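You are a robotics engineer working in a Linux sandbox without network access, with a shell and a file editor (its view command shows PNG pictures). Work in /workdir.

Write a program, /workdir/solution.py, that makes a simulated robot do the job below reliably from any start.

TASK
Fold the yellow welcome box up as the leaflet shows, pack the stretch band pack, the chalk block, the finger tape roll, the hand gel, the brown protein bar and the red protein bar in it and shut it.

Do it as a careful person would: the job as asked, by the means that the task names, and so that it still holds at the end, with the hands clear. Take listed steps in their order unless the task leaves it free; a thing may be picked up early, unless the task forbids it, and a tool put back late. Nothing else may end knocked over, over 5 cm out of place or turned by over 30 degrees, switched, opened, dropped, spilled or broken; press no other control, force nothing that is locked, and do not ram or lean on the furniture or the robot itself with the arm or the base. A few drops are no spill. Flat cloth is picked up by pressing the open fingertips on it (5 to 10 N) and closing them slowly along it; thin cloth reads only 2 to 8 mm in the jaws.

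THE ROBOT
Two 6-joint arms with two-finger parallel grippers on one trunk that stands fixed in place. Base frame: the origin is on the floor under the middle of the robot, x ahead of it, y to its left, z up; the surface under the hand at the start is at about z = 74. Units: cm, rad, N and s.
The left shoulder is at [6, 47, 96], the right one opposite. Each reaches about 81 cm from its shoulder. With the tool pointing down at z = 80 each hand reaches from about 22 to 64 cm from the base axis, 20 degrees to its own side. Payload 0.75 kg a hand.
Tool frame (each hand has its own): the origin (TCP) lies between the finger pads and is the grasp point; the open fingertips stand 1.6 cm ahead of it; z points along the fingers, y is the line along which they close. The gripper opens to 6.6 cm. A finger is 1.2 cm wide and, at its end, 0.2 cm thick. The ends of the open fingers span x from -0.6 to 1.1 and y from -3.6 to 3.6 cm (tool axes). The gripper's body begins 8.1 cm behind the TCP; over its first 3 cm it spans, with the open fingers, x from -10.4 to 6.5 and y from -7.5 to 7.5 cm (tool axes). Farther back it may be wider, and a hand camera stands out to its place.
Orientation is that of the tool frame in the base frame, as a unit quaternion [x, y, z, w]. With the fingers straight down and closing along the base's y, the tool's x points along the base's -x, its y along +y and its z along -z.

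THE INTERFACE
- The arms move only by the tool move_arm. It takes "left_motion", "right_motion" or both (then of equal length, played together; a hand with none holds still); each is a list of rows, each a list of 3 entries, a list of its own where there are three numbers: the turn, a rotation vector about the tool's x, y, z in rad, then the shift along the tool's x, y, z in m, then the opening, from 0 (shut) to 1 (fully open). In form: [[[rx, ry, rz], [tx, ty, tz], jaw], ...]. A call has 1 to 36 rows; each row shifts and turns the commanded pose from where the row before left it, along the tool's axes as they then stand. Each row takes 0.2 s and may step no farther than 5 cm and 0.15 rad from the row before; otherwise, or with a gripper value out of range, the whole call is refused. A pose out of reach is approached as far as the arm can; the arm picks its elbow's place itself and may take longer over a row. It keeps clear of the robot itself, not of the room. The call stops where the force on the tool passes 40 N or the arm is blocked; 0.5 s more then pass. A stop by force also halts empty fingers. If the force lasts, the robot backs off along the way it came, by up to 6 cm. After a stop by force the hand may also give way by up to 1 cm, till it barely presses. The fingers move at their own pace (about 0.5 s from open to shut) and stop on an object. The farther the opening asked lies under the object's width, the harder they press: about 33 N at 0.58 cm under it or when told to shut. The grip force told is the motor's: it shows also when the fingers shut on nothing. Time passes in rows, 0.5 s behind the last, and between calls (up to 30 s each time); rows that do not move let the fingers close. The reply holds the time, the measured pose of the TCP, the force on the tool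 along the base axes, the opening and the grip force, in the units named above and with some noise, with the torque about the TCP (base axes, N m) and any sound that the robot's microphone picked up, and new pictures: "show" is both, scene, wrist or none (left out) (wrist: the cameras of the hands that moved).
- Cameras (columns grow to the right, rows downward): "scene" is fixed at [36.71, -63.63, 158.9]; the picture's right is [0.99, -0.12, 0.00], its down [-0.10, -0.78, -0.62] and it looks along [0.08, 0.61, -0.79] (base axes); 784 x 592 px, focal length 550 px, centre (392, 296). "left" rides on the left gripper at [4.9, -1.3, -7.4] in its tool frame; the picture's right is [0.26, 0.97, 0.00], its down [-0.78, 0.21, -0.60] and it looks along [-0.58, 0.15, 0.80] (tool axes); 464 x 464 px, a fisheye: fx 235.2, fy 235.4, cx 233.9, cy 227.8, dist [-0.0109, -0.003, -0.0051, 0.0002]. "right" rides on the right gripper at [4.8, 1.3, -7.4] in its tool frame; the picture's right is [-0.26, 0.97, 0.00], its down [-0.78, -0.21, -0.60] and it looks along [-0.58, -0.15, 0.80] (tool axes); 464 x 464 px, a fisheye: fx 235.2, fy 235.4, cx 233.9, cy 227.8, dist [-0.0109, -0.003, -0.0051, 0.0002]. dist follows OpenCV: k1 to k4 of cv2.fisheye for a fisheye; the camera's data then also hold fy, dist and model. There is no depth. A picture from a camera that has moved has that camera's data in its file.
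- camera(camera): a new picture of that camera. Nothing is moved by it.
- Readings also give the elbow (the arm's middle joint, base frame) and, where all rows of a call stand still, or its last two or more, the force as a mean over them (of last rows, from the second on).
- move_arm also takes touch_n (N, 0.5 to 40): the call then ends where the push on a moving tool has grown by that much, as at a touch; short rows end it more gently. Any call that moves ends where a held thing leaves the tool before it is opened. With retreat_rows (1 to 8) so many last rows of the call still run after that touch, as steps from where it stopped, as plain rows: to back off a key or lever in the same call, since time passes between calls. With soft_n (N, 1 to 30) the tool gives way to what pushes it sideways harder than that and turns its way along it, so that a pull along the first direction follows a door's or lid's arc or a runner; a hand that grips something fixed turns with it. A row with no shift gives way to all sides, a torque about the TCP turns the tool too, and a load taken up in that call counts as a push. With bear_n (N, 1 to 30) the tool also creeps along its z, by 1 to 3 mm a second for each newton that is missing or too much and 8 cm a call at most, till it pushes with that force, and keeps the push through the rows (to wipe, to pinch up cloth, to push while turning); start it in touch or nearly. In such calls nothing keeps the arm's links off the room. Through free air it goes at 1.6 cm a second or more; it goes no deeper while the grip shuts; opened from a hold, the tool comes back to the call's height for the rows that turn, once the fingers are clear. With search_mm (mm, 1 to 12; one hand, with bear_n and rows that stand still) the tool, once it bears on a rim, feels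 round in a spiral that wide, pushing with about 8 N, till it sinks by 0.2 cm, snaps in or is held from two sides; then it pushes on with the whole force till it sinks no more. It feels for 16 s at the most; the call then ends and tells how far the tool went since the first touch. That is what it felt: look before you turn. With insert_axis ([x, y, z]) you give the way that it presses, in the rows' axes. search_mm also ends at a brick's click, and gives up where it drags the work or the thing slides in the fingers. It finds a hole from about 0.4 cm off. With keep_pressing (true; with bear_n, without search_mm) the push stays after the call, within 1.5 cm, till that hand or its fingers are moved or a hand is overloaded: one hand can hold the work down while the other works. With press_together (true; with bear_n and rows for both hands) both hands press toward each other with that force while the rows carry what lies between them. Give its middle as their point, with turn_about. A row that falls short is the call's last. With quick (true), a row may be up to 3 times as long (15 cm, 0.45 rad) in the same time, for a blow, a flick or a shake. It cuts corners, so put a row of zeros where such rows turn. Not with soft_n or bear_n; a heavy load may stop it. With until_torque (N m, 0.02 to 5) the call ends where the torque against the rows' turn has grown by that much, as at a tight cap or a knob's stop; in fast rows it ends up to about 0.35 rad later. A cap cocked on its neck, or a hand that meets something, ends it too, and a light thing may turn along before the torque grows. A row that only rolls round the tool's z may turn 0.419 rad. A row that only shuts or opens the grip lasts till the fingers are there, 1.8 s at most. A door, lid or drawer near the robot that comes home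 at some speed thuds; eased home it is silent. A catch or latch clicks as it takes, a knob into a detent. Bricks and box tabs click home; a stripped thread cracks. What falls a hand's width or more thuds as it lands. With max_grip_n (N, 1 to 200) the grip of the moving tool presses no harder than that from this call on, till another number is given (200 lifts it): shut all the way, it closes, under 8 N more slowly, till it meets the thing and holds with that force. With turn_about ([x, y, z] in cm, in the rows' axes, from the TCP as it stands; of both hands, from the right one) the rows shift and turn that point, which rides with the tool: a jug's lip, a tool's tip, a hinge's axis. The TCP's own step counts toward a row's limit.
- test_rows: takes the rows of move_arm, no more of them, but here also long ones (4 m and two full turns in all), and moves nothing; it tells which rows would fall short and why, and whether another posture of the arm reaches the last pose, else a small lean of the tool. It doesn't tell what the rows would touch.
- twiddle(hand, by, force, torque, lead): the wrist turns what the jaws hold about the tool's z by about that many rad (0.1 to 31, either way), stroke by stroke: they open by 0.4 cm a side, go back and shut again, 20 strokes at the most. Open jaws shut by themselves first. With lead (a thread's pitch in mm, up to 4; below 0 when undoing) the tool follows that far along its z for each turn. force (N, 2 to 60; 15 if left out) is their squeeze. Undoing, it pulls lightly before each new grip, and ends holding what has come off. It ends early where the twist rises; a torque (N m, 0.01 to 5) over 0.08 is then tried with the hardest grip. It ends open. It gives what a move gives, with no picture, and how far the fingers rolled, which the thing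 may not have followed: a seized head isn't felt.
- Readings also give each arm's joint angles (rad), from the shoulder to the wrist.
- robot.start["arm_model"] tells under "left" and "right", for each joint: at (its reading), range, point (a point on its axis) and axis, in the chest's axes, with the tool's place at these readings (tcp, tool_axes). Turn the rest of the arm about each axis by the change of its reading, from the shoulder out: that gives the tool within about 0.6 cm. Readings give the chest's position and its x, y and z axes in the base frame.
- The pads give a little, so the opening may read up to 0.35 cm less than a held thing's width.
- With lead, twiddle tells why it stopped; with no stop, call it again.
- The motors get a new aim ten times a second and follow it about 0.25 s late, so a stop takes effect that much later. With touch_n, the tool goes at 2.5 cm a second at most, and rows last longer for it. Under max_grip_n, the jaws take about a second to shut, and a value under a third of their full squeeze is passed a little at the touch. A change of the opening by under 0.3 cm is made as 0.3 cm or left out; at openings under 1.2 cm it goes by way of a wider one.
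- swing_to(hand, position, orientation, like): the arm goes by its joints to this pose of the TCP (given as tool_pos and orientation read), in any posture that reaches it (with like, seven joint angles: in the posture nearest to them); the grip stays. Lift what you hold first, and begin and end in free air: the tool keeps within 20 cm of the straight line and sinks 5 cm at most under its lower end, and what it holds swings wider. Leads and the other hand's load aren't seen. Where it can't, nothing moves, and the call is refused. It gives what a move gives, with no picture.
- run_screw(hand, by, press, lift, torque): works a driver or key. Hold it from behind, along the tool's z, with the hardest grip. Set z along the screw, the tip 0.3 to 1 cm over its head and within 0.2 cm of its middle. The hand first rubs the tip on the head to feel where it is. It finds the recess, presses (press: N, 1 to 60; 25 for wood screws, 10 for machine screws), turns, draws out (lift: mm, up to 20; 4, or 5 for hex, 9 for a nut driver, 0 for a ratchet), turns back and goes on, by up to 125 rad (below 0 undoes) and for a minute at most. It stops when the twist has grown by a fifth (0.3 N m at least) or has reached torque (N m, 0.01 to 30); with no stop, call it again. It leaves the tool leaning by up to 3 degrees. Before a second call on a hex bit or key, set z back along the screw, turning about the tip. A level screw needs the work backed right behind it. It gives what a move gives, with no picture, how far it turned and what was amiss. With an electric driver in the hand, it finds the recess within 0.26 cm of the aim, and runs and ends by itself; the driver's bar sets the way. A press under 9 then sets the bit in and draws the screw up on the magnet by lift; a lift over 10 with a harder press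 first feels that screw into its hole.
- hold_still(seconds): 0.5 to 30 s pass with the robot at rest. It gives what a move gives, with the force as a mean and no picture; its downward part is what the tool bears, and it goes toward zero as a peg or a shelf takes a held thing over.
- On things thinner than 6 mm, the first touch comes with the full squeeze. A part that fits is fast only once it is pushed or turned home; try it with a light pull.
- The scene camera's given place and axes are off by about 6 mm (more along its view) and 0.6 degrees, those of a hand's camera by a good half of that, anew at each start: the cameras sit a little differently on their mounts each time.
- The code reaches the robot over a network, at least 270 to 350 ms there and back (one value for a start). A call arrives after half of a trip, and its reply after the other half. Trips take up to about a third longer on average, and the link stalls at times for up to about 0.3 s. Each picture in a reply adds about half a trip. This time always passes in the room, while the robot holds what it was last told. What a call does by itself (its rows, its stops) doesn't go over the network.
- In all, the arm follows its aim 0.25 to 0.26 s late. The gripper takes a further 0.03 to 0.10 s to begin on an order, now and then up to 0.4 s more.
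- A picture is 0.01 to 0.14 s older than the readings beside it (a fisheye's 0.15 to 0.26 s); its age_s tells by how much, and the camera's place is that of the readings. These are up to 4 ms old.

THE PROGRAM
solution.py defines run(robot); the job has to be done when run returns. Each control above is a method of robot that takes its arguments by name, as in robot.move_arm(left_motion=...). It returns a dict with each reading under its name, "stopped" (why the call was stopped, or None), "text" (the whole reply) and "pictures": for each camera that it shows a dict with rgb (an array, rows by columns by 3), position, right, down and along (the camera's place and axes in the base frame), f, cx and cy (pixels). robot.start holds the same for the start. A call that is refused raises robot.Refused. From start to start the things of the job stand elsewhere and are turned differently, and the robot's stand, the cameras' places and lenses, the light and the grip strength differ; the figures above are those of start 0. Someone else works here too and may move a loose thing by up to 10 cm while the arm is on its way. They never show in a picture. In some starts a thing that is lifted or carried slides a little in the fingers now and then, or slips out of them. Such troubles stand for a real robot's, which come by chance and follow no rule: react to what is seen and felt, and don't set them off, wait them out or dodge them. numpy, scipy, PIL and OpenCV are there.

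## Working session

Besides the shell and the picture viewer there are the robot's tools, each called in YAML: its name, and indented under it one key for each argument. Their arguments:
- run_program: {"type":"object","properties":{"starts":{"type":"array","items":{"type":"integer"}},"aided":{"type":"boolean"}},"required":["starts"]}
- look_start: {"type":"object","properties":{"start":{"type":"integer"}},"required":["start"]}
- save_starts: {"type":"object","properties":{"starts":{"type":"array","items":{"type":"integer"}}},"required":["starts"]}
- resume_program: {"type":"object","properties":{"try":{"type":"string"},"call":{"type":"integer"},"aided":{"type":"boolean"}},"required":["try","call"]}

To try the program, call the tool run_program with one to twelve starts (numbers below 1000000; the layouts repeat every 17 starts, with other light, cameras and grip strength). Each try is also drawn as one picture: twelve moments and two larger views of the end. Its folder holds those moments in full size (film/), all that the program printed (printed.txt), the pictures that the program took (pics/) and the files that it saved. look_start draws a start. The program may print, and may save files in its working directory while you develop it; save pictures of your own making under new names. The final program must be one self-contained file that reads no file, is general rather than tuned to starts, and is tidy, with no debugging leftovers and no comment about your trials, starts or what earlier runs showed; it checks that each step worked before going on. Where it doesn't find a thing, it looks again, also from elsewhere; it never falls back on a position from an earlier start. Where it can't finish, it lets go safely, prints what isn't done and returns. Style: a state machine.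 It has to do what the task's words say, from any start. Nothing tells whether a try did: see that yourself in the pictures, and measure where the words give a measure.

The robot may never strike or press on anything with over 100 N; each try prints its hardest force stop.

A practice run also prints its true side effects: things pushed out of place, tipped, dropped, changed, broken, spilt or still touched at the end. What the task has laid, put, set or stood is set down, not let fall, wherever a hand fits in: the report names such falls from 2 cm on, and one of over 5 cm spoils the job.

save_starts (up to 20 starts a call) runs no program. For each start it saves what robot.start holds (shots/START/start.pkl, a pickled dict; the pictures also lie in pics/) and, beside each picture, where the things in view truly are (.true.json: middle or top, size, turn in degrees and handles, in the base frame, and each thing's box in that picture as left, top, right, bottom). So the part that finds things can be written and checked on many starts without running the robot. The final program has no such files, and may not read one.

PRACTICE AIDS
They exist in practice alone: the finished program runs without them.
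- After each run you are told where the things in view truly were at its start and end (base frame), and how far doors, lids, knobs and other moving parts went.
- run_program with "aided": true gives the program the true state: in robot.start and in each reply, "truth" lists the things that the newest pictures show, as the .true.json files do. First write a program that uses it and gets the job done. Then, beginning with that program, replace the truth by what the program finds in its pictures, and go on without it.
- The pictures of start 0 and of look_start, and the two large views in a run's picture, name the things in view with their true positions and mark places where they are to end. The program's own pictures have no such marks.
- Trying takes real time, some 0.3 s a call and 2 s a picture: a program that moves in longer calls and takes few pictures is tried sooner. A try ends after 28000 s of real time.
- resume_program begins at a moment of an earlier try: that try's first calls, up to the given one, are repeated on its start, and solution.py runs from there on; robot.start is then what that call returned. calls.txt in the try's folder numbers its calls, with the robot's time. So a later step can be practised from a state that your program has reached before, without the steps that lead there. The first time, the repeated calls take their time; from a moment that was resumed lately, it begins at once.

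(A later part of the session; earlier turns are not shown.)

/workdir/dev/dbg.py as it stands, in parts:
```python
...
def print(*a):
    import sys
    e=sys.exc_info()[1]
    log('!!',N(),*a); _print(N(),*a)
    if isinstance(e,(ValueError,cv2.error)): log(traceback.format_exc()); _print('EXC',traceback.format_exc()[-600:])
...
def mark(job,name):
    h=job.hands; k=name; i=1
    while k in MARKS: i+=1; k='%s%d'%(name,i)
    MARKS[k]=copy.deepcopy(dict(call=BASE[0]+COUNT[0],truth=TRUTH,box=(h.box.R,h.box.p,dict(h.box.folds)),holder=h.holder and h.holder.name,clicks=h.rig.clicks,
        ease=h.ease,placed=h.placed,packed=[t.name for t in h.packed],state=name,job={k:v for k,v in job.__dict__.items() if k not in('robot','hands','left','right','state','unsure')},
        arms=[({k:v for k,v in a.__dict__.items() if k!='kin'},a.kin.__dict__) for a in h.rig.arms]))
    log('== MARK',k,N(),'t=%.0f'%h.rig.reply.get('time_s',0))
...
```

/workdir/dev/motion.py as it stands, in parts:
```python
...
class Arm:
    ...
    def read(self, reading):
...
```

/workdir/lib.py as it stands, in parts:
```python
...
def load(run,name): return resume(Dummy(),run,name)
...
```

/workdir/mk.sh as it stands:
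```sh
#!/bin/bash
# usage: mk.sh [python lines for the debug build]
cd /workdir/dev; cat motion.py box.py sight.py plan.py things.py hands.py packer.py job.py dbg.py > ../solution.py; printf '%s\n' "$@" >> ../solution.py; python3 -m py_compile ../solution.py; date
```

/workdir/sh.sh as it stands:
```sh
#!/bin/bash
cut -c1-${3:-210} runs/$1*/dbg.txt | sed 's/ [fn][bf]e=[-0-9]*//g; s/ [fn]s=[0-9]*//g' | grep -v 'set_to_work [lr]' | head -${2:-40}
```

resume_program:
  try: "096_start149"
  call: 243
  aided: true

```text
start 149: the program ran to its end; ended at 736 s after 35 calls; force stops 0; side effects: none; picture: runs/108_start149/film.png
truly, at the start (base frame, cm): yellow welcome box middle [40.7, -0.6, 74.1], turned -170.0 degrees; stretch band pack middle [47.5, 32.7, 75.0], turned -12.0 degrees; yellow welcome box inside top [40.7, -0.8, 74.3], turned -170.0 degrees; chalk block middle [47.0, 25.0, 75.1], turned -93.0 degrees; finger tape roll middle [56.8, 32.7, 75.2], turned -96.0 degrees; hand gel middle [59.8, 21.4, 75.0], turned -12.0 degrees; brown protein bar middle [33.4, 25.0, 74.9], turned 11.0 degrees; red protein bar middle [33.7, 34.6, 74.9], turned 9.0 degrees; yellow welcome box right side middle [27.4, -2.9, 74.1], turned to 0.0 degrees (shut 90.0, open 0.0); yellow welcome box right front ear middle [25.5, 8.2, 74.1], turned to -0.0 degrees (shut 90.0, open 0.0); yellow welcome box front wall middle [38.7, 10.7, 74.1], turned to -0.0 degrees (shut 90.0, open 0.0); yellow welcome box right back ear middle [29.4, -14.0, 74.1], turned to 0.0 degrees (shut 90.0, open 0.0); yellow welcome box wall top middle [38.2, 13.7, 74.1], turned to -0.0 degrees (shut 90.0, open 0.0); yellow welcome box inner wall middle [37.7, 16.7, 74.1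], turned to -0.0 degrees (shut 90.0, open 0.0); dumbbell bar middle [36.5, 52.0, 76.1], turned 89.0 degrees; yellow welcome box back wall middle [42.6, -11.9, 74.1], turned to -0.0 degrees (shut 90.0, open 0.0)
truly, at the end (base frame, cm): yellow welcome box middle [43.6, 6.9, 74.2], turned -177.0 degrees; stretch band pack middle [47.5, 32.7, 75.0], turned -12.0 degrees; yellow welcome box inside top [43.6, 6.7, 74.3], turned -177.0 degrees; chalk block middle [47.0, 25.0, 75.1], turned -93.0 degrees; finger tape roll middle [56.8, 32.7, 75.2], turned -96.0 degrees; hand gel middle [59.8, 21.4, 75.0], turned -12.0 degrees; brown protein bar middle [33.4, 25.0, 74.9], turned 11.0 degrees; red protein bar middle [33.7, 34.6, 74.9], turned 9.0 degrees; yellow welcome box lid middle [44.6, -15.4, 74.1], turned to 0.0 degrees (shut 90.0, open 0.0); yellow welcome box right lid wing middle [34.6, -16.2, 76.3], turned to 93.3 degrees (shut 90.0, open 0.0); yellow welcome box left lid wing middle [54.3, -15.3, 76.2], turned to 103.1 degrees (shut 90.0, open 0.0); yellow welcome box back wall middle [44.1, -4.5, 74.2], turned to -0.0 degrees (shut 90.0, open 0.0); yellow welcome box lid flap middle [45.0, -24.6, 76.2], turned to 63.6 degrees (shut 90.0, open 0.0); yellow welcome box right back ear middle [36.2, -1.9, 77.0], turned to 88.3 degrees (shut 90.0, open 0.0); yellow welcome box left back ear middle [51.8, -1.2, 77.0], turned to 88.1 degrees (shut 90.0, open 0.0); yellow welcome box wall top middle [43.2, 15.2, 79.7], turned to 83.2 degrees (shut 90.0, open 0.0)
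truly, parts that move: yellow welcome box right side turns from 90 (shut) to 0 (open) degrees: 0 at the start, 0 to 143.7 on the way, 88.9 at the end; yellow welcome box right front ear turns from 90 (shut) to 0 (open) degrees: -0 at the start, -20.7 to 149.7 on the way, 89.6 at the end; yellow welcome box front wall turns from 90 (shut) to 0 (open) degrees: -0 at the start, -0.1 to 90.5 on the way, 89.5 at the end; yellow welcome box right back ear turns from 90 (shut) to 0 (open) degrees: 0 at the start, -20.6 to 150 on the way, 88.3 at the end; yellow welcome box wall top turns from 90 (shut) to 0 (open) degrees: -0 at the start, -0 to 97.1 on the way, 83.2 at the end; yellow welcome box inner wall turns from 90 (shut) to 0 (open) degrees: -0 at the start, -0 to 109.7 on the way, 96 at the end; yellow welcome box back wall turns from 90 (shut) to 0 (open) degrees: -0 at the start, -0.4 to 0.3 on the way, -0 at the end; yellow welcome box right lid wing turns from 90 (shut) to 0 (open) degrees: 0 at the start, 0 to 156.5 on the way, 93.3 at the end
```

```bash
cd /workdir && ./sh.sh 108 60 150 | grep -v drag | tail -18
```

```text
#252 haul l d [-0.04 -0.24  0.  ] F [-0.  1.  4.] op 0.86 
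#253 haul l d [-0.05 -0.37  0.04] F [ 7. -6. -2.] op 0.86 
#254 haul l d [-0.06 -0.11 -0.12] F [ 6. -5. -3.] op 3.37 
#257   V [43.26  7.17] 2.3 q 0.87 {} T 43.5 6.5 2/0 front=90 inner=96 rim=83
#257   choose set_to_work [1.8, 10, 35, 1, 39, 34, -60, 0] [1.9  1.39] 8.0s
#262   V [43.24  6.83] 2.2 q 0.98 {} T 43.5 6.5 2/0 fw=103 tuck=64
#263 start_flap r d [-0.54 -0.24 -0.67] F [-3. -6.  7.] op 6.60 
#265 start_flap r d [ 0.08 -0.09  0.09] F [ -6. -10.  17.] op 6.60 
#266 start_flap r d [-0.05 -0.06 -0.05] F [-10.  -5.   8.] op 6.60 
#267 start_flap r d [-0.13 -0.09 -0.03] F [-19.  -5.  17.] op 6.60 l d [-0.04  0.1   0.04] F [ 11. -10.  22.] op 0.00 
#268 start_flap r d [-0.29 -0.12 -0.52] F [-19.  -3.   5.] op 6.60 
#269 start_flap r d [-0.23 -0.04 -0.26] F [ 4.  1. -3.] op 6.60 l d [0.17 0.31 0.05] F [  9. -11.  23.] op 0.00 
#270 fold_flap r d [-0.51 -0.24 -0.06] F [ -8. -14.  23.] op 6.60 
#271 fold_flap r d [-0.27  0.04 -0.33] F [-5.  1.  6.] op 6.59 
#273 fold_flap r d [-0.44 -0.11 -0.69] F [ 5.  3. -4.] op 6.60 
#278   V [43.13  7.38] 3.2 q 0.97 0.96 {'near wing': 96} T 43.6 6.9 3/0 fw=103 nw=93 rim=83 tuck=64
== MARK crease_lid_flaps2 #278 t=736
== MARK raise_back #278 t=736
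```

look_start:
  start: 6

```text
time_s: 0.0
left_tool_pos: [28.85, 1.91, 104.68]
left_orientation: [0.002, 1.0, 0.01, -0.005]
left_wrist_force: [0.2, 0.4, 0.9]
left_torque: [0.0, 0.02, 0.01]
left_opening: 6.6
left_gripper_force: 0.2
left_joint angles: [1.101, 0.604, 0.0, 0.721, 0.002, 1.841, 1.098]
left_elbow: [15.91, 27.4, 117.3]
right_tool_pos: [38.19, -38.58, 100.39]
right_orientation: [-0.001, 1.0, -0.003, -0.009]
right_wrist_force: [0.1, 0.4, -0.6]
right_torque: [-0.02, 0.02, 0.0]
right_opening: 6.6
right_gripper_force: 0.1
right_joint angles: [0.257, -0.058, 0.0, 1.827, 0.0, 1.389, 0.253]
right_elbow: [10.1, -45.92, 126.31]
chest position: [0.02, 0.02, 96.0]
chest axes: [[1.0, 0.0, 0.0], [0.0, 1.0, 0.0], [0.0, 0.0, 1.0]]
pictures: runs/109_start6/pics/000_scene.png, runs/109_start6/pics/000_right.png, runs/109_start6/pics/000_left.png
```

View /workdir/runs/109_start6/pics/000_scene.png

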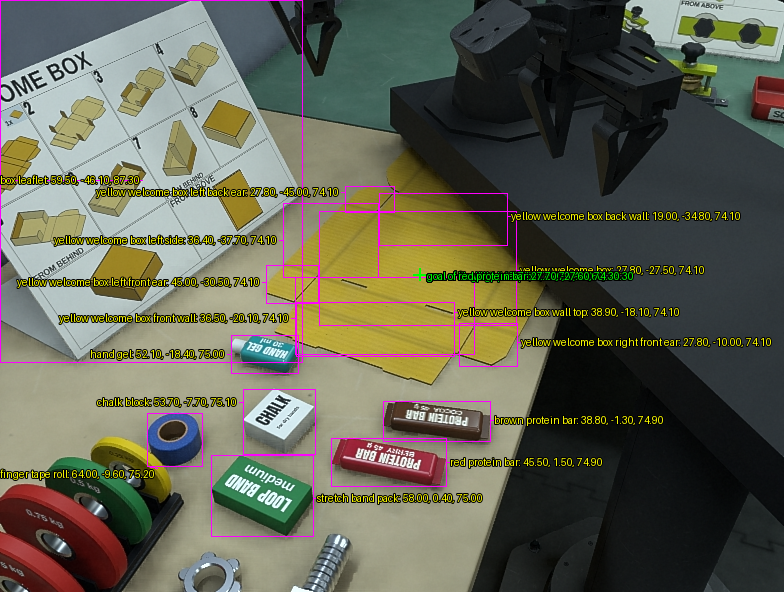

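View /workdir/start0/pics/000_scene.png

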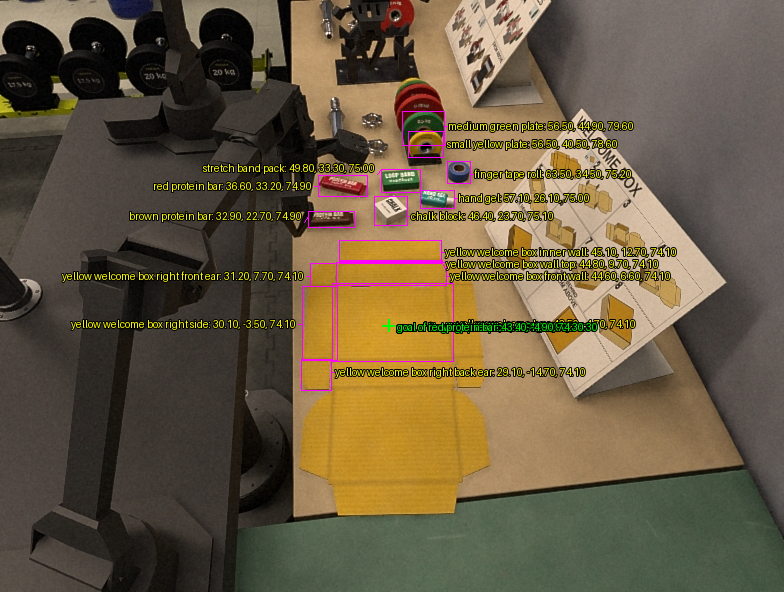

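```bash
cd /workdir && python3 - <<'E'
import json,glob
for s in (6,0):
    T={}
    for f in glob.glob('shots/%d/**/*.true.json'%s,recursive=True):
        j=json.load(open(f)); 
        for t in (j if isinstance(j,list) else j.get('things',j)): T[t['name']]=t
    print(s,'; '.join('%s %s %s'%(k,t.get('centre',t.get('top'))[:2],t.get('yaw')) for k,t in T.items() if 'welcome box ' not in k))
E
cat dev/sight.py | sed -n 1,237p | grep -n "^def \|^class \|^[A-Z_]* =" | tr '\n' ';' | cut -c1-1500
```

```text
6 yellow welcome box [27.8, -27.5] 130.0; stretch band pack [58.0, 0.4] -52.0; chalk block [53.7, -7.7] -145.0; finger tape roll [64.0, -9.6] -128.0; hand gel [52.1, -18.4] -43.0; brown protein bar [38.8, -1.3] -34.0; red protein bar [45.5, 1.5] -38.0; box leaflet [59.5, -46.1] -146.0
0 yellow welcome box [43.5, -4.7] 175.0; stretch band pack [49.8, 33.3] 0.0; chalk block [46.4, 23.7] -64.0; finger tape roll [63.5, 34.5] -74.0; hand gel [57.1, 26.1] -20.0; brown protein bar [32.9, 22.7] -3.0; red protein bar [36.6, 33.2] -24.0; small yellow plate [56.5, 40.5] 0.0; medium green plate [56.5, 44.9] 0.0
3:class View:;60:def table_tint(views, box):;71:def outline_in(view, box):;93:def match_outline(view, pixels, normal, reach):;110:LOOSE = (2.0, 2.0, 1.5, 0.06, 0.06, 0.1);111:ON_TABLE = (2.0, 2.0, 0.1, 0.004, 0.004, 0.15);114:def fit_outline(view, box, spread=ON_TABLE, reaches=(40, 30, 22, 15, 10, 7, 5, 4, 4), slack=MappingProxyType({})):;141:def silhouette(view, box, names):;150:def measure_fold(view, box, name):;160:def search_box(view, box, span, turn):;183:FINGER_END = np.array([[1.16, 1.03, 0.1], [0.95, 0.0, 1.6], [-0.1, 0.0, 1.6], [-0.61, 0.13, 0.1]]);186:def find_mount(picture, arm):;210:def flat_box(x, y, yaw, folds=None):;214:def calibrate(arms, sightings, box):;
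```

```bash
cd /workdir && ./mk.sh && cat > st.sh <<'E'
#!/bin/bash
# one line per try: troubles and roll results
for d in runs/$1*; do python3 - "$d" <<'P'
import sys,re
d=sys.argv[1]; L=open(d+'/dbg.txt').read().split('\n'); out=[]; mark=''
for l in L:
    if 'MARK' in l: mark=l.split()[2]
    g=lambda k:(re.findall(r' %s=(-?\d+)'%k,l) or ['-'])[0]
    if ' V ' in l and mark=='raise_front' and "'front'" in l: out.append('s%s/%s'%(g('fs'),g('ns')))
    if ' V ' in l and mark.startswith('roll_front') and "'inner'" in l: out.append('f%s r%s i%s'%(g('front'),g('rim'),g('inner')))
    if 'heard' in l and 'click' in l: out.append('%dx click@%s'%(l.count('click'),mark[:4]))
    if l.startswith('!!') and 'packed and shut' not in l: out.append('['+l[3:75]+']')
print(d[5:],' '.join(out),re.findall(r't=\d+',' '.join(L))[-1])
P
done
E
chmod +x st.sh
```

```text
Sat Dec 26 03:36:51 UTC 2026
```

run_program:
  starts: [155,156,157,158,160,161,162,163,164,165,166,167]
  aided: true

```text
start 155: the program ran to its end; ended at 1135 s after 473 calls; force stops 0; side effects: none; picture: runs/110_start155/film.png
truly, at the start (base frame, cm): yellow welcome box middle [42.3, -2.7, 74.1], turned -162.0 degrees; stretch band pack middle [48.1, 33.9, 75.0], turned -21.0 degrees; yellow welcome box inside top [42.3, -2.8, 74.3], turned -162.0 degrees; chalk block middle [46.2, 24.3, 75.1], turned -89.0 degrees; finger tape roll middle [62.1, 32.2, 75.2], turned -65.0 degrees; hand gel middle [55.4, 22.6, 75.0], turned -15.0 degrees; brown protein bar middle [33.9, 21.5, 74.9], turned 15.0 degrees; red protein bar middle [35.2, 31.1, 74.9], turned 14.0 degrees; yellow welcome box right front ear middle [26.1, 3.9, 74.1], turned to -0.0 degrees (shut 90.0, open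 0.0); yellow welcome box right side middle [29.5, -6.8, 74.1], turned to 0.0 degrees (shut 90.0, open 0.0); yellow welcome box front wall middle [38.8, 8.2, 74.1], turned to -0.0 degrees (shut 90.0, open 0.0); yellow welcome box wall top middle [37.8, 11.1, 74.1], turned to -0.0 degrees (shut 90.0, open 0.0); yellow welcome box inner wall middle [36.9, 14.0, 74.1], turned to -0.0 degrees (shut 90.0, open 0.0); dumbbell bar middle [36.5, 52.0, 76.1], turned 89.0 degrees; star collar middle [45.5, 46.0, 74.9], turned -56.0 degrees; yellow welcome box right back ear middle [33.0, -17.5, 74.1], turned to 0.0 degrees (shut 90.0, open 0.0)
truly, at the end (base frame, cm): yellow welcome box inside top [40.6, 3.8, 74.3], turned 179.0 degrees; yellow welcome box wall top middle [40.7, 12.3, 79.7], turned to 83.6 degrees (shut 90.0, open 0.0); star collar middle [45.5, 46.0, 74.9], turned -56.0 degrees; dumbbell bar middle [36.5, 52.0, 76.1], turned 89.0 degrees; yellow welcome box front wall middle [40.7, 12.6, 76.9], turned to 89.5 degrees (shut 90.0, open 0.0); yellow welcome box inner wall middle [40.7, 11.9, 77.0], turned to 95.6 degrees (shut 90.0, open 0.0); yellow welcome box lid flap middle [40.7, 11.4, 77.4], turned to 87.7 degrees (shut 90.0, open 0.0); small yellow plate middle [56.5, 40.5, 78.6], turned 0.0 degrees; medium green plate middle [56.5, 44.9, 79.6], turned 0.0 degrees; large red plate middle [56.5, 49.3, 80.3], turned 0.0 degrees; yellow welcome box right lid wing middle [30.3, 3.7, 77.5], turned to 88.1 degrees (shut 90.0, open 0.0); yellow welcome box back wall middle [40.5, -4.8, 76.9], turned to 87.7 degrees (shut 90.0, open 0.0); yellow welcome box right side middle [30.0, 4.1, 76.9], turned to 89.8 degrees (shut 90.0, open 0.0); yellow welcome box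 lid middle [40.6, 3.2, 79.7], turned to 92.1 degrees (shut 90.0, open 0.0); star collar middle [45.5, 57.0, 74.9], turned -90.0 degrees; large red plate middle [56.5, 53.7, 80.3], turned 0.0 degrees
truly, parts that move: yellow welcome box right front ear turns from 90 (shut) to 0 (open) degrees: -0 at the start, -45.5 to 149.8 on the way, 89.6 at the end; yellow welcome box right side turns from 90 (shut) to 0 (open) degrees: 0 at the start, 0 to 151.1 on the way, 89.8 at the end; yellow welcome box front wall turns from 90 (shut) to 0 (open) degrees: -0 at the start, -0.1 to 90.4 on the way, 89.5 at the end; yellow welcome box wall top turns from 90 (shut) to 0 (open) degrees: -0 at the start, -0 to 98.4 on the way, 83.6 at the end; yellow welcome box inner wall turns from 90 (shut) to 0 (open) degrees: -0 at the start, -0 to 109.3 on the way, 95.6 at the end; yellow welcome box right back ear turns from 90 (shut) to 0 (open) degrees: 0 at the start, -45.4 to 149.1 on the way, 89.5 at the end; yellow welcome box right lid wing turns from 90 (shut) to 0 (open) degrees: 0 at the start, 0 to 149.8 on the way, 88.1 at the end; yellow welcome box lid turns from 90 (shut) to 0 (open) degrees: 0 at the start, 0 to 92.1 on the way, 92.1 at the end
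#134 turn_ears: the jaws miss the far front ear
#473 The box is folded, packed and shut.

start 156: the program ran to its end; ended at 1136 s after 459 calls; force stops 0; side effects: none; picture: runs/110_start156/film.png
truly, at the start (base frame, cm): yellow welcome box middle [48.1, -2.6, 74.1], turned -173.0 degrees; stretch band pack middle [48.2, 34.0, 75.0], turned -4.0 degrees; yellow welcome box inside top [48.2, -2.8, 74.3], turned -173.0 degrees; chalk block middle [46.3, 25.7, 75.1], turned -90.0 degrees; finger tape roll middle [58.4, 33.1, 75.2], turned -111.0 degrees; hand gel middle [54.7, 25.3, 75.0], turned 11.0 degrees; brown protein bar middle [35.7, 26.8, 74.9], turned 11.0 degrees; red protein bar middle [36.2, 33.7, 74.9], turned -3.0 degrees; yellow welcome box right side middle [34.8, -4.3, 74.1], turned to 0.0 degrees (shut 90.0, open 0.0); yellow welcome box right front ear middle [33.4, 6.9, 74.1], turned to -0.0 degrees (shut 90.0, open 0.0); yellow welcome box right back ear middle [36.3, -15.5, 74.1], turned to 0.0 degrees (shut 90.0, open 0.0); yellow welcome box front wall middle [46.7, 8.7, 74.1], turned to -0.0 degrees (shut 90.0, open 0.0); yellow welcome box wall top middle [46.3, 11.8, 74.1], turned to -0.0 degrees (shut 90.0, open 0.0); yellow welcome box back wall middle [49.6, -13.9, 74.1], turned to -0.0 degrees (shut 90.0, open 0.0); yellow welcome box inner wall middle [45.9, 14.8, 74.1], turned to -0.0 degrees (shut 90.0, open 0.0); dumbbell bar middle [36.5, 52.0, 76.1], turned 89.0 degrees
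truly, at the end (base frame, cm): yellow welcome box inside top [40.5, 4.4, 74.3], turned -179.0 degrees; yellow welcome box wall top middle [40.3, 12.9, 79.7], turned to 84.6 degrees (shut 90.0, open 0.0); yellow welcome box front wall middle [40.3, 13.3, 76.9], turned to 89.5 degrees (shut 90.0, open 0.0); star collar middle [45.5, 46.0, 74.9], turned -56.0 degrees; yellow welcome box inner wall middle [40.3, 12.6, 77.0], turned to 94.6 degrees (shut 90.0, open 0.0); dumbbell bar middle [36.5, 52.0, 76.1], turned 89.0 degrees; yellow welcome box lid flap middle [40.3, 12.1, 76.7], turned to 85.4 degrees (shut 90.0, open 0.0); small yellow plate middle [56.5, 40.5, 78.6], turned 0.0 degrees; medium green plate middle [56.5, 44.9, 79.6], turned 0.0 degrees; large red plate middle [56.5, 49.3, 80.3], turned 0.0 degrees; yellow welcome box lid middle [40.5, 3.9, 79.3], turned to 94.5 degrees (shut 90.0, open 0.0); yellow welcome box right side middle [29.8, 4.3, 76.9], turned to 89.9 degrees (shut 90.0, open 0.0); yellow welcome box right lid wing middle [30.4, 3.9, 77.2], turned to 92.1 degrees (shut 90.0, open 0.0); yellow welcome box back wall middle [40.7, -4.2, 76.9], turned to 87.9 degrees (shut 90.0, open 0.0); star collar middle [45.5, 57.0, 74.9], turned -90.0 degrees; large red plate middle [56.5, 53.7, 80.3], turned 0.0 degrees
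truly, parts that move: yellow welcome box right side turns from 90 (shut) to 0 (open) degrees: 0 at the start, 0 to 152.1 on the way, 89.9 at the end; yellow welcome box right front ear turns from 90 (shut) to 0 (open) degrees: -0 at the start, -49.2 to 150.2 on the way, 89.6 at the end; yellow welcome box right back ear turns from 90 (shut) to 0 (open) degrees: 0 at the start, -49.1 to 150.6 on the way, 89.5 at the end; yellow welcome box front wall turns from 90 (shut) to 0 (open) degrees: -0 at the start, -0.1 to 90 on the way, 89.5 at the end; yellow welcome box wall top turns from 90 (shut) to 0 (open) degrees: -0 at the start, -0 to 97.2 on the way, 84.6 at the end; yellow welcome box back wall turns from 90 (shut) to 0 (open) degrees: -0 at the start, -0.3 to 90.4 on the way, 87.9 at the end; yellow welcome box inner wall turns from 90 (shut) to 0 (open) degrees: -0 at the start, -0 to 110 on the way, 94.6 at the end; yellow welcome box right lid wing turns from 90 (shut) to 0 (open) degrees: 0 at the start, 0 to 156.4 on the way, 92.1 at the end
#459 The box is folded, packed and shut.

start 157: the program ran to its end; ended at 1122 s after 471 calls; force stops 0; side effects: none; picture: runs/110_start157/film.png
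truly, at the start (base frame, cm): yellow welcome box middle [41.6, -0.7, 74.1], turned -153.0 degrees; stretch band pack middle [45.7, 34.3, 75.0], turned 7.0 degrees; yellow welcome box inside top [41.7, -0.9, 74.3], turned -153.0 degrees; chalk block middle [45.3, 26.7, 75.1], turned -86.0 degrees; finger tape roll middle [56.2, 34.0, 75.2], turned -110.0 degrees; hand gel middle [54.9, 24.8, 75.0], turned -5.0 degrees; brown protein bar middle [32.7, 25.2, 74.9], turned 7.0 degrees; red protein bar middle [34.0, 33.0, 74.9], turned -22.0 degrees; yellow welcome box right front ear middle [24.6, 3.3, 74.1], turned to -0.0 degrees (shut 90.0, open 0.0); yellow welcome box right side middle [29.6, -6.7, 74.1], turned to 0.0 degrees (shut 90.0, open 0.0); yellow welcome box front wall middle [36.5, 9.5, 74.1], turned to -0.0 degrees (shut 90.0, open 0.0); yellow welcome box wall top middle [35.1, 12.2, 74.1], turned to -0.0 degrees (shut 90.0, open 0.0); yellow welcome box inner wall middle [33.8, 15.0, 74.1], turned to -0.0 degrees (shut 90.0, open 0.0); yellow welcome box right back ear middle [34.7, -16.8, 74.1], turned to 0.0 degrees (shut 90.0, open 0.0); dumbbell bar middle [36.5, 52.0, 76.1], turned 89.0 degrees; yellow welcome box back wall middle [46.8, -10.9, 74.1], turned to -0.0 degrees (shut 90.0, open 0.0)
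truly, at the end (base frame, cm): yellow welcome box inside top [39.7, 4.1, 74.3], turned 180.0 degrees; yellow welcome box wall top middle [39.7, 12.6, 79.7], turned to 81.9 degrees (shut 90.0, open 0.0); yellow welcome box front wall middle [39.7, 13.0, 76.9], turned to 89.5 degrees (shut 90.0, open 0.0); yellow welcome box inner wall middle [39.7, 12.3, 77.0], turned to 97.3 degrees (shut 90.0, open 0.0); star collar middle [45.5, 46.0, 74.9], turned -56.0 degrees; dumbbell bar middle [36.5, 52.0, 76.1], turned 89.0 degrees; yellow welcome box lid flap middle [39.7, 11.8, 77.2], turned to 87.2 degrees (shut 90.0, open 0.0); small yellow plate middle [56.5, 40.5, 78.6], turned 0.0 degrees; medium green plate middle [56.5, 44.9, 79.6], turned 0.0 degrees; yellow welcome box right side middle [29.0, 4.3, 76.9], turned to 89.3 degrees (shut 90.0, open 0.0); yellow welcome box right lid wing middle [29.5, 4.0, 77.4], turned to 90.9 degrees (shut 90.0, open 0.0); yellow welcome box lid middle [39.7, 3.6, 79.6], turned to 92.6 degrees (shut 90.0, open 0.0); large red plate middle [56.5, 49.3, 80.3], turned 0.0 degrees; yellow welcome box back wall middle [39.6, -4.5, 76.9], turned to 87.7 degrees (shut 90.0, open 0.0); star collar middle [45.5, 57.0, 74.9], turned -90.0 degrees; large red plate middle [56.5, 53.7, 80.3], turned 0.0 degrees
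truly, parts that move: yellow welcome box right front ear turns from 90 (shut) to 0 (open) degrees: -0 at the start, -50.7 to 149.1 on the way, 89.6 at the end; yellow welcome box right side turns from 90 (shut) to 0 (open) degrees: 0 at the start, 0 to 152.5 on the way, 89.3 at the end; yellow welcome box front wall turns from 90 (shut) to 0 (open) degrees: -0 at the start, -0.1 to 90.5 on the way, 89.5 at the end; yellow welcome box wall top turns from 90 (shut) to 0 (open) degrees: -0 at the start, -0 to 98 on the way, 81.9 at the end; yellow welcome box inner wall turns from 90 (shut) to 0 (open) degrees: -0 at the start, -0 to 103.9 on the way, 97.3 at the end; yellow welcome box right back ear turns from 90 (shut) to 0 (open) degrees: 0 at the start, -50.7 to 149.5 on the way, 89.5 at the end; yellow welcome box back wall turns from 90 (shut) to 0 (open) degrees: -0 at the start, -0.2 to 90.4 on the way, 87.7 at the end; yellow welcome box right lid wing turns from 90 (shut) to 0 (open) degrees: 0 at the start, 0 to 154.4 on the way, 90.9 at the end
#359 STOP stopped in row 5 (left hand): the held thing left the tool; the commanded pose is now the measured one
#359 pack: an arm was stopped
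#471 The box is folded, packed and shut.

start 158: the program ran to its end; ended at 1103 s after 443 calls; force stops 0; side effects: none; picture: runs/110_start158/film.png
truly, at the start (base frame, cm): yellow welcome box middle [40.0, -4.3, 74.1], turned 168.0 degrees; stretch band pack middle [46.5, 35.3, 75.0], turned 10.0 degrees; yellow welcome box inside top [39.9, -4.4, 74.3], turned 168.0 degrees; chalk block middle [46.5, 26.7, 75.1], turned -87.0 degrees; finger tape roll middle [61.1, 31.6, 75.2], turned -87.0 degrees; hand gel middle [58.2, 21.5, 75.0], turned -4.0 degrees; brown protein bar middle [35.2, 24.2, 74.9], turned 15.0 degrees; red protein bar middle [34.9, 33.4, 74.9], turned 27.0 degrees; star collar middle [45.5, 46.0, 74.9], turned -56.0 degrees; yellow welcome box right side middle [26.8, -1.6, 74.1], turned to 0.0 degrees (shut 90.0, open 0.0); small yellow plate middle [56.5, 40.5, 78.6], turned 0.0 degrees; yellow welcome box front wall middle [42.3, 6.9, 74.1], turned to -0.0 degrees (shut 90.0, open 0.0); dumbbell bar middle [36.5, 52.0, 76.1], turned 89.0 degrees; medium green plate middle [56.5, 44.9, 79.6], turned 0.0 degrees; yellow welcome box right front ear middle [29.1, 9.4, 74.1], turned to -0.0 degrees (shut 90.0, open 0.0); yellow welcome box wall top middle [42.9, 10.0, 74.1], turned to -0.0 degrees (shut 90.0, open 0.0)
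truly, at the end (base frame, cm): yellow welcome box inside top [40.8, 4.5, 74.3], turned -180.0 degrees; yellow welcome box wall top middle [40.8, 13.0, 79.7], turned to 84.5 degrees (shut 90.0, open 0.0); yellow welcome box front wall middle [40.8, 13.3, 76.9], turned to 89.5 degrees (shut 90.0, open 0.0); star collar middle [45.5, 46.0, 74.9], turned -56.0 degrees; yellow welcome box inner wall middle [40.8, 12.6, 77.0], turned to 94.7 degrees (shut 90.0, open 0.0); dumbbell bar middle [36.5, 52.0, 76.1], turned 89.0 degrees; yellow welcome box lid flap middle [40.8, 12.2, 76.7], turned to 85.6 degrees (shut 90.0, open 0.0); small yellow plate middle [56.5, 40.5, 78.6], turned 0.0 degrees; medium green plate middle [56.5, 44.9, 79.6], turned 0.0 degrees; large red plate middle [56.5, 49.3, 80.3], turned 0.0 degrees; yellow welcome box right side middle [30.2, 4.6, 76.9], turned to 89.8 degrees (shut 90.0, open 0.0); yellow welcome box lid middle [40.8, 4.0, 79.3], turned to 94.3 degrees (shut 90.0, open 0.0); yellow welcome box right lid wing middle [30.7, 4.2, 77.2], turned to 91.7 degrees (shut 90.0, open 0.0); star collar middle [45.5, 57.0, 74.9], turned -90.0 degrees; yellow welcome box back wall middle [40.9, -4.1, 76.9], turned to 88.0 degrees (shut 90.0, open 0.0); large red plate middle [56.5, 53.7, 80.3], turned 0.0 degrees
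truly, parts that move: yellow welcome box right side turns from 90 (shut) to 0 (open) degrees: 0 at the start, 0 to 154.4 on the way, 89.8 at the end; yellow welcome box front wall turns from 90 (shut) to 0 (open) degrees: -0 at the start, -0.1 to 90.4 on the way, 89.5 at the end; yellow welcome box right front ear turns from 90 (shut) to 0 (open) degrees: -0 at the start, -57.2 to 149.5 on the way, 89.6 at the end; yellow welcome box wall top turns from 90 (shut) to 0 (open) degrees: -0 at the start, -0 to 98 on the way, 84.5 at the end; yellow welcome box lid flap turns from 90 (shut) to 0 (open) degrees: 0 at the start, 0 to 118.9 on the way, 85.6 at the end; yellow welcome box lid turns from 90 (shut) to 0 (open) degrees: 0 at the start, -0.9 to 94.3 on the way, 94.3 at the end; yellow welcome box right lid wing turns from 90 (shut) to 0 (open) degrees: 0 at the start, 0 to 155.8 on the way, 91.7 at the end; yellow welcome box left lid wing turns from 90 (shut) to 0 (open) degrees: 0 at the start, 0 to 162.1 on the way, 95.3 at the end
#443 The box is folded, packed and shut.

start 160: the program ran to its end; ended at 1149 s after 477 calls; force stops 0; side effects: none; picture: runs/110_start160/film.png
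truly, at the start (base frame, cm): yellow welcome box middle [43.3, -2.3, 74.1], turned -161.0 degrees; stretch band pack middle [45.7, 35.3, 75.0], turned -3.0 degrees; yellow welcome box inside top [43.4, -2.5, 74.3], turned -161.0 degrees; chalk block middle [46.3, 26.9, 75.1], turned -69.0 degrees; finger tape roll middle [57.0, 33.7, 75.2], turned -85.0 degrees; hand gel middle [55.7, 24.5, 75.0], turned -15.0 degrees; brown protein bar middle [32.2, 24.2, 74.9], turned -3.0 degrees; red protein bar middle [33.2, 32.2, 74.9], turned 8.0 degrees; yellow welcome box right side middle [30.7, -6.7, 74.1], turned to 0.0 degrees (shut 90.0, open 0.0); yellow welcome box right front ear middle [27.0, 3.9, 74.1], turned to -0.0 degrees (shut 90.0, open 0.0); star collar middle [45.5, 46.0, 74.9], turned -56.0 degrees; small yellow plate middle [56.5, 40.5, 78.6], turned 0.0 degrees; medium green plate middle [56.5, 44.9, 79.6], turned 0.0 degrees; dumbbell bar middle [36.5, 52.0, 76.1], turned 89.0 degrees; large red plate middle [56.5, 49.3, 80.3], turned 0.0 degrees; yellow welcome box front wall middle [39.6, 8.5, 74.1], turned to -0.0 degrees (shut 90.0, open 0.0)
truly, at the end (base frame, cm): yellow welcome box inside top [41.1, 4.4, 74.3], turned 179.0 degrees; yellow welcome box wall top middle [41.2, 13.0, 79.7], turned to 81.6 degrees (shut 90.0, open 0.0); yellow welcome box front wall middle [41.2, 13.3, 76.9], turned to 89.6 degrees (shut 90.0, open 0.0); star collar middle [45.5, 46.0, 74.9], turned -56.0 degrees; yellow welcome box inner wall middle [41.2, 12.6, 77.0], turned to 97.6 degrees (shut 90.0, open 0.0); dumbbell bar middle [36.5, 52.0, 76.1], turned 89.0 degrees; yellow welcome box lid flap middle [41.2, 12.1, 76.7], turned to 85.4 degrees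 (shut 90.0, open 0.0); small yellow plate middle [56.5, 40.5, 78.6], turned 0.0 degrees; medium green plate middle [56.5, 44.9, 79.6], turned 0.0 degrees; large red plate middle [56.5, 49.3, 80.3], turned 0.0 degrees; yellow welcome box right side middle [30.4, 4.7, 76.9], turned to 89.8 degrees (shut 90.0, open 0.0); yellow welcome box right lid wing middle [31.0, 4.3, 77.2], turned to 93.2 degrees (shut 90.0, open 0.0); yellow welcome box lid middle [41.1, 3.9, 79.3], turned to 94.5 degrees (shut 90.0, open 0.0); yellow welcome box back wall middle [41.0, -4.2, 76.9], turned to 87.9 degrees (shut 90.0, open 0.0); star collar middle [45.5, 57.0, 74.9], turned -90.0 degrees; large red plate middle [56.5, 53.7, 80.3], turned 0.0 degrees
truly, parts that move: yellow welcome box right side turns from 90 (shut) to 0 (open) degrees: 0 at the start, 0 to 152.4 on the way, 89.8 at the end; yellow welcome box right front ear turns from 90 (shut) to 0 (open) degrees: -0 at the start, -50.3 to 150.2 on the way, 89.6 at the end; yellow welcome box front wall turns from 90 (shut) to 0 (open) degrees: -0 at the start, -0.1 to 90.5 on the way, 89.6 at the end; yellow welcome box right lid wing turns from 90 (shut) to 0 (open) degrees: 0 at the start, 0 to 158.3 on the way, 93.2 at the end; yellow welcome box right back ear turns from 90 (shut) to 0 (open) degrees: 0 at the start, -50.2 to 149.4 on the way, 89.5 at the end; yellow welcome box lid turns from 90 (shut) to 0 (open) degrees: 0 at the start, -0.1 to 94.5 on the way, 94.5 at the end; yellow welcome box lid flap turns from 90 (shut) to 0 (open) degrees: 0 at the start, 0 to 119.9 on the way, 85.4 at the end; yellow welcome box wall top turns from 90 (shut) to 0 (open) degrees: -0 at the start, -0 to 98 on the way, 81.6 at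 the end
#349 pack: the chalk block has moved
#477 The box is folded, packed and shut.

start 161: the program ran to its end; ended at 1061 s after 433 calls; force stops 0; side effects: none; picture: runs/110_start161/film.png
truly, at the start (base frame, cm): yellow welcome box middle [43.6, -0.5, 74.1], turned 166.0 degrees; stretch band pack middle [48.9, 32.4, 75.0], turned -4.0 degrees; yellow welcome box inside top [43.5, -0.6, 74.3], turned 166.0 degrees; chalk block middle [46.0, 25.7, 75.1], turned -91.0 degrees; finger tape roll middle [63.7, 31.4, 75.2], turned -91.0 degrees; hand gel middle [55.2, 24.8, 75.0], turned -8.0 degrees; brown protein bar middle [32.6, 24.9, 74.9], turned 7.0 degrees; red protein bar middle [35.8, 32.0, 74.9], turned -12.0 degrees; yellow welcome box right side middle [30.6, 2.8, 74.1], turned to 0.0 degrees (shut 90.0, open 0.0); yellow welcome box right back ear middle [27.9, -8.2, 74.1], turned to 0.0 degrees (shut 90.0, open 0.0); yellow welcome box right front ear middle [33.3, 13.7, 74.1], turned to -0.0 degrees (shut 90.0, open 0.0); yellow welcome box back wall middle [40.8, -11.6, 74.1], turned to -0.0 degrees (shut 90.0, open 0.0); small yellow plate middle [56.5, 40.5, 78.6], turned 0.0 degrees; star collar middle [45.5, 46.0, 74.9], turned -56.0 degrees; medium green plate middle [56.5, 44.9, 79.6], turned 0.0 degrees; dumbbell bar middle [36.5, 52.0, 76.1], turned 89.0 degrees
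truly, at the end (base frame, cm): yellow welcome box inside top [41.3, 5.2, 74.3], turned 179.0 degrees; yellow welcome box wall top middle [41.4, 13.7, 79.7], turned to 85.3 degrees (shut 90.0, open 0.0); yellow welcome box front wall middle [41.4, 14.1, 76.9], turned to 89.5 degrees (shut 90.0, open 0.0); yellow welcome box inner wall middle [41.4, 13.4, 77.0], turned to 93.9 degrees (shut 90.0, open 0.0); star collar middle [45.5, 46.0, 74.9], turned -56.0 degrees; dumbbell bar middle [36.5, 52.0, 76.1], turned 89.0 degrees; yellow welcome box lid flap middle [41.4, 12.9, 76.7], turned to 85.5 degrees (shut 90.0, open 0.0); small yellow plate middle [56.5, 40.5, 78.6], turned 0.0 degrees; medium green plate middle [56.5, 44.9, 79.6], turned 0.0 degrees; yellow welcome box right side middle [30.6, 5.5, 76.9], turned to 89.8 degrees (shut 90.0, open 0.0); yellow welcome box right lid wing middle [31.1, 5.0, 77.2], turned to 92.0 degrees (shut 90.0, open 0.0); large red plate middle [56.5, 49.3, 80.3], turned 0.0 degrees; yellow welcome box lid middle [41.3, 4.7, 79.3], turned to 94.3 degrees (shut 90.0, open 0.0); star collar middle [45.5, 57.0, 74.9], turned -90.0 degrees; yellow welcome box back wall middle [41.2, -3.4, 76.9], turned to 87.8 degrees (shut 90.0, open 0.0); large red plate middle [56.5, 53.7, 80.3], turned 0.0 degrees
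truly, parts that move: yellow welcome box right side turns from 90 (shut) to 0 (open) degrees: 0 at the start, 0 to 152.8 on the way, 89.8 at the end; yellow welcome box right back ear turns from 90 (shut) to 0 (open) degrees: 0 at the start, -51.7 to 150.4 on the way, 89.5 at the end; yellow welcome box right front ear turns from 90 (shut) to 0 (open) degrees: -0 at the start, -51.7 to 150 on the way, 89.6 at the end; yellow welcome box back wall turns from 90 (shut) to 0 (open) degrees: -0 at the start, -0.1 to 90.5 on the way, 87.8 at the end; yellow welcome box lid flap turns from 90 (shut) to 0 (open) degrees: 0 at the start, 0 to 120.9 on the way, 85.5 at the end; yellow welcome box lid turns from 90 (shut) to 0 (open) degrees: 0 at the start, -1.1 to 94.3 on the way, 94.3 at the end; yellow welcome box right lid wing turns from 90 (shut) to 0 (open) degrees: 0 at the start, 0 to 156.3 on the way, 92 at the end; yellow welcome box left lid wing turns from 90 (shut) to 0 (open) degrees: 0 at the start, 0 to 163.3 on the way, 96.2 at the end
#433 The box is folded, packed and shut.

start 162: the program ran to its end; ended at 1083 s after 447 calls; force stops 0; side effects: none; picture: runs/110_start162/film.png
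truly, at the start (base frame, cm): yellow welcome box middle [44.1, -3.3, 74.1], turned 172.0 degrees; stretch band pack middle [48.9, 32.7, 75.0], turned 0.0 degrees; yellow welcome box inside top [44.0, -3.5, 74.3], turned 172.0 degrees; chalk block middle [47.9, 25.7, 75.1], turned -93.0 degrees; finger tape roll middle [61.7, 34.5, 75.2], turned -74.0 degrees; hand gel middle [61.6, 24.9, 75.0], turned -11.0 degrees; brown protein bar middle [36.1, 23.7, 74.9], turned 6.0 degrees; red protein bar middle [36.7, 33.8, 74.9], turned 6.0 degrees; yellow welcome box right side middle [30.8, -1.5, 74.1], turned to 0.0 degrees (shut 90.0, open 0.0); yellow welcome box right back ear middle [29.3, -12.7, 74.1], turned to 0.0 degrees (shut 90.0, open 0.0); yellow welcome box back wall middle [42.5, -14.6, 74.1], turned to -0.0 degrees (shut 90.0, open 0.0); yellow welcome box right front ear middle [32.3, 9.6, 74.1], turned to -0.0 degrees (shut 90.0, open 0.0); star collar middle [45.5, 46.0, 74.9], turned -56.0 degrees; dumbbell bar middle [36.5, 52.0, 76.1], turned 89.0 degrees; yellow welcome box front wall middle [45.6, 8.0, 74.1], turned to -0.0 degrees (shut 90.0, open 0.0); small yellow plate middle [56.5, 40.5, 78.6], turned 0.0 degrees
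truly, at the end (base frame, cm): yellow welcome box inside top [41.5, 4.2, 74.3], turned 180.0 degrees; yellow welcome box wall top middle [41.5, 12.7, 79.7], turned to 81.2 degrees (shut 90.0, open 0.0); yellow welcome box front wall middle [41.5, 13.0, 76.9], turned to 89.6 degrees (shut 90.0, open 0.0); star collar middle [45.5, 46.0, 74.9], turned -56.0 degrees; yellow welcome box inner wall middle [41.5, 12.3, 77.1], turned to 98.0 degrees (shut 90.0, open 0.0); dumbbell bar middle [36.5, 52.0, 76.1], turned 89.0 degrees; yellow welcome box lid flap middle [41.5, 11.8, 76.7], turned to 85.5 degrees (shut 90.0, open 0.0); small yellow plate middle [56.5, 40.5, 78.6], turned 0.0 degrees; medium green plate middle [56.5, 44.9, 79.6], turned 0.0 degrees; large red plate middle [56.5, 49.3, 80.3], turned 0.0 degrees; yellow welcome box right side middle [30.8, 4.4, 76.9], turned to 89.8 degrees (shut 90.0, open 0.0); yellow welcome box lid middle [41.5, 3.6, 79.3], turned to 94.3 degrees (shut 90.0, open 0.0); yellow welcome box right lid wing middle [31.3, 3.9, 77.2], turned to 90.9 degrees (shut 90.0, open 0.0); star collar middle [45.5, 57.0, 74.9], turned -90.0 degrees; yellow welcome box back wall middle [41.4, -4.4, 76.9], turned to 87.8 degrees (shut 90.0, open 0.0); large red plate middle [56.5, 53.7, 80.3], turned 0.0 degrees
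truly, parts that move: yellow welcome box right side turns from 90 (shut) to 0 (open) degrees: 0 at the start, 0 to 152.4 on the way, 89.8 at the end; yellow welcome box right back ear turns from 90 (shut) to 0 (open) degrees: 0 at the start, -50.1 to 148.8 on the way, 89.5 at the end; yellow welcome box back wall turns from 90 (shut) to 0 (open) degrees: -0 at the start, -0.1 to 90.4 on the way, 87.8 at the end; yellow welcome box right front ear turns from 90 (shut) to 0 (open) degrees: -0 at the start, -50.1 to 149.1 on the way, 89.6 at the end; yellow welcome box front wall turns from 90 (shut) to 0 (open) degrees: -0 at the start, -0.1 to 90.5 on the way, 89.6 at the end; yellow welcome box lid flap turns from 90 (shut) to 0 (open) degrees: 0 at the start, 0 to 120.1 on the way, 85.5 at the end; yellow welcome box right lid wing turns from 90 (shut) to 0 (open) degrees: 0 at the start, 0 to 154.5 on the way, 90.9 at the end; yellow welcome box lid turns from 90 (shut) to 0 (open) degrees: 0 at the start, -0.8 to 94.3 on the way, 94.3 at the end
#323 pack: the chalk block has moved
#447 The box is folded, packed and shut.

start 163: the program ran to its end; ended at 1176 s after 478 calls; force stops 0; side effects: none; picture: runs/110_start163/film.png
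truly, at the start (base frame, cm): yellow welcome box middle [41.7, 0.0, 74.1], turned -157.0 degrees; stretch band pack middle [48.4, 33.2, 75.0], turned 3.0 degrees; yellow welcome box inside top [41.8, -0.1, 74.3], turned -157.0 degrees; chalk block middle [45.5, 26.0, 75.1], turned -97.0 degrees; finger tape roll middle [59.5, 31.9, 75.2], turned -92.0 degrees; hand gel middle [55.0, 24.2, 75.0], turned 7.0 degrees; brown protein bar middle [32.7, 26.4, 74.9], turned -17.0 degrees; red protein bar middle [34.9, 34.2, 74.9], turned -5.0 degrees; yellow welcome box right front ear middle [25.0, 5.3, 74.1], turned to -0.0 degrees (shut 90.0, open 0.0); yellow welcome box right side middle [29.3, -5.1, 74.1], turned to 0.0 degrees (shut 90.0, open 0.0); yellow welcome box front wall middle [37.3, 10.6, 74.1], turned to -0.0 degrees (shut 90.0, open 0.0); yellow welcome box wall top middle [36.1, 13.4, 74.1], turned to -0.0 degrees (shut 90.0, open 0.0); yellow welcome box inner wall middle [35.0, 16.2, 74.1], turned to -0.0 degrees (shut 90.0, open 0.0); yellow welcome box right back ear middle [33.7, -15.5, 74.1], turned to 0.0 degrees (shut 90.0, open 0.0); dumbbell bar middle [36.5, 52.0, 76.1], turned 89.0 degrees; star collar middle [45.5, 46.0, 74.9], turned -56.0 degrees
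truly, at the end (base frame, cm): yellow welcome box middle [40.0, 4.6, 74.1], turned -179.0 degrees; yellow welcome box inside top [40.0, 4.4, 74.3], turned -179.0 degrees; yellow welcome box wall top middle [39.9, 13.0, 79.7], turned to 84.2 degrees (shut 90.0, open 0.0); yellow welcome box front wall middle [39.9, 13.3, 76.9], turned to 89.5 degrees (shut 90.0, open 0.0); dumbbell bar middle [36.5, 52.0, 76.1], turned 89.0 degrees; star collar middle [45.5, 46.0, 74.9], turned -56.0 degrees; yellow welcome box inner wall middle [39.9, 12.6, 77.0], turned to 95.0 degrees (shut 90.0, open 0.0); yellow welcome box lid flap middle [39.9, 12.1, 77.3], turned to 87.5 degrees (shut 90.0, open 0.0); small yellow plate middle [56.5, 40.5, 78.6], turned 0.0 degrees; medium green plate middle [56.5, 44.9, 79.6], turned 0.0 degrees; yellow welcome box right lid wing middle [29.9, 4.1, 77.5], turned to 92.4 degrees (shut 90.0, open 0.0); yellow welcome box right side middle [29.4, 4.5, 76.9], turned to 89.8 degrees (shut 90.0, open 0.0); yellow welcome box lid middle [40.0, 3.9, 79.6], turned to 92.3 degrees (shut 90.0, open 0.0); large red plate middle [56.5, 49.3, 80.3], turned 0.0 degrees; yellow welcome box back wall middle [40.2, -4.2, 76.9], turned to 87.7 degrees (shut 90.0, open 0.0); star collar middle [45.5, 57.0, 74.9], turned -90.0 degrees
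truly, parts that move: yellow welcome box right front ear turns from 90 (shut) to 0 (open) degrees: -0 at the start, -44.7 to 149.6 on the way, 89.6 at the end; yellow welcome box right side turns from 90 (shut) to 0 (open) degrees: 0 at the start, 0 to 150.9 on the way, 89.8 at the end; yellow welcome box front wall turns from 90 (shut) to 0 (open) degrees: -0 at the start, -0.1 to 90.5 on the way, 89.5 at the end; yellow welcome box wall top turns from 90 (shut) to 0 (open) degrees: -0 at the start, -0 to 98.3 on the way, 84.2 at the end; yellow welcome box inner wall turns from 90 (shut) to 0 (open) degrees: -0 at the start, -0 to 110.4 on the way, 95 at the end; yellow welcome box right back ear turns from 90 (shut) to 0 (open) degrees: 0 at the start, -44.7 to 149.2 on the way, 89.5 at the end; yellow welcome box right lid wing turns from 90 (shut) to 0 (open) degrees: 0 at the start, 0 to 156.9 on the way, 92.4 at the end; yellow welcome box lid turns from 90 (shut) to 0 (open) degrees: 0 at the start, -1.2 to 92.3 on the way, 92.3 at the end
#328 STOP stopped in row 6 (left hand): the held thing left the tool; the commanded pose is now the measured one
#328 pack: an arm was stopped
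#478 The box is folded, packed and shut.

start 164: the program ran to its end; ended at 1034 s after 432 calls; force stops 0; side effects: none; picture: runs/110_start164/film.png
truly, at the start (base frame, cm): yellow welcome box middle [41.0, -3.5, 74.1], turned 167.0 degrees; stretch band pack middle [49.1, 32.9, 75.0], turned 14.0 degrees; yellow welcome box inside top [41.0, -3.7, 74.3], turned 167.0 degrees; chalk block middle [47.5, 22.2, 75.1], turned -65.0 degrees; finger tape roll middle [59.7, 35.1, 75.2], turned -83.0 degrees; hand gel middle [57.9, 25.6, 75.0], turned 10.0 degrees; brown protein bar middle [33.8, 22.7, 74.9], turned 10.0 degrees; red protein bar middle [34.6, 33.3, 74.9], turned 13.0 degrees; yellow welcome box right side middle [28.0, -0.4, 74.1], turned to 0.0 degrees (shut 90.0, open 0.0); yellow welcome box front wall middle [43.7, 7.6, 74.1], turned to -0.0 degrees (shut 90.0, open 0.0); yellow welcome box right front ear middle [30.6, 10.6, 74.1], turned to -0.0 degrees (shut 90.0, open 0.0); yellow welcome box back wall middle [38.4, -14.6, 74.1], turned to -0.0 degrees (shut 90.0, open 0.0); yellow welcome box right back ear middle [25.4, -11.3, 74.1], turned to 0.0 degrees (shut 90.0, open 0.0); yellow welcome box wall top middle [44.4, 10.6, 74.1], turned to -0.0 degrees (shut 90.0, open 0.0); yellow welcome box inner wall middle [45.1, 13.6, 74.1], turned to -0.0 degrees (shut 90.0, open 0.0); star collar middle [45.5, 46.0, 74.9], turned -56.0 degrees
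truly, at the end (base frame, cm): yellow welcome box inside top [40.5, 4.9, 74.3], turned 179.0 degrees; yellow welcome box wall top middle [40.6, 13.5, 79.7], turned to 80.8 degrees (shut 90.0, open 0.0); yellow welcome box front wall middle [40.6, 13.8, 76.9], turned to 89.6 degrees (shut 90.0, open 0.0); yellow welcome box inner wall middle [40.6, 13.1, 77.1], turned to 98.4 degrees (shut 90.0, open 0.0); star collar middle [45.5, 46.0, 74.9], turned -56.0 degrees; yellow welcome box lid flap middle [40.6, 12.6, 76.7], turned to 85.6 degrees (shut 90.0, open 0.0); dumbbell bar middle [36.5, 52.0, 76.1], turned 89.0 degrees; small yellow plate middle [56.5, 40.5, 78.6], turned 0.0 degrees; medium green plate middle [56.5, 44.9, 79.6], turned 0.0 degrees; yellow welcome box right side middle [29.8, 5.3, 76.9], turned to 89.7 degrees (shut 90.0, open 0.0); yellow welcome box right lid wing middle [30.4, 4.8, 77.2], turned to 92.3 degrees (shut 90.0, open 0.0); yellow welcome box lid middle [40.5, 4.4, 79.4], turned to 94.2 degrees (shut 90.0, open 0.0); large red plate middle [56.5, 49.3, 80.3], turned 0.0 degrees; star collar middle [45.5, 57.0, 74.9], turned -90.0 degrees; yellow welcome box back wall middle [40.4, -3.6, 76.9], turned to 87.8 degrees (shut 90.0, open 0.0); large red plate middle [56.5, 53.7, 80.3], turned 0.0 degrees
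truly, parts that move: yellow welcome box right side turns from 90 (shut) to 0 (open) degrees: 0 at the start, 0 to 150.6 on the way, 89.7 at the end; yellow welcome box front wall turns from 90 (shut) to 0 (open) degrees: -0 at the start, -0.1 to 90 on the way, 89.6 at the end; yellow welcome box right front ear turns from 90 (shut) to 0 (open) degrees: -0 at the start, -43.4 to 149.6 on the way, 89.6 at the end; yellow welcome box back wall turns from 90 (shut) to 0 (open) degrees: -0 at the start, -0.1 to 90.5 on the way, 87.8 at the end; yellow welcome box right back ear turns from 90 (shut) to 0 (open) degrees: 0 at the start, -43.3 to 151.3 on the way, 89.5 at the end; yellow welcome box wall top turns from 90 (shut) to 0 (open) degrees: -0 at the start, -0 to 97.2 on the way, 80.8 at the end; yellow welcome box inner wall turns from 90 (shut) to 0 (open) degrees: -0 at the start, -0 to 109.6 on the way, 98.4 at the end; yellow welcome box lid flap turns from 90 (shut) to 0 (open) degrees: 0 at the start, 0 to 120.5 on the way, 85.6 at the end
#432 The box is folded, packed and shut.

start 165: the program ran to its end; ended at 1118 s after 466 calls; force stops 0; side effects: none; picture: runs/110_start165/film.png
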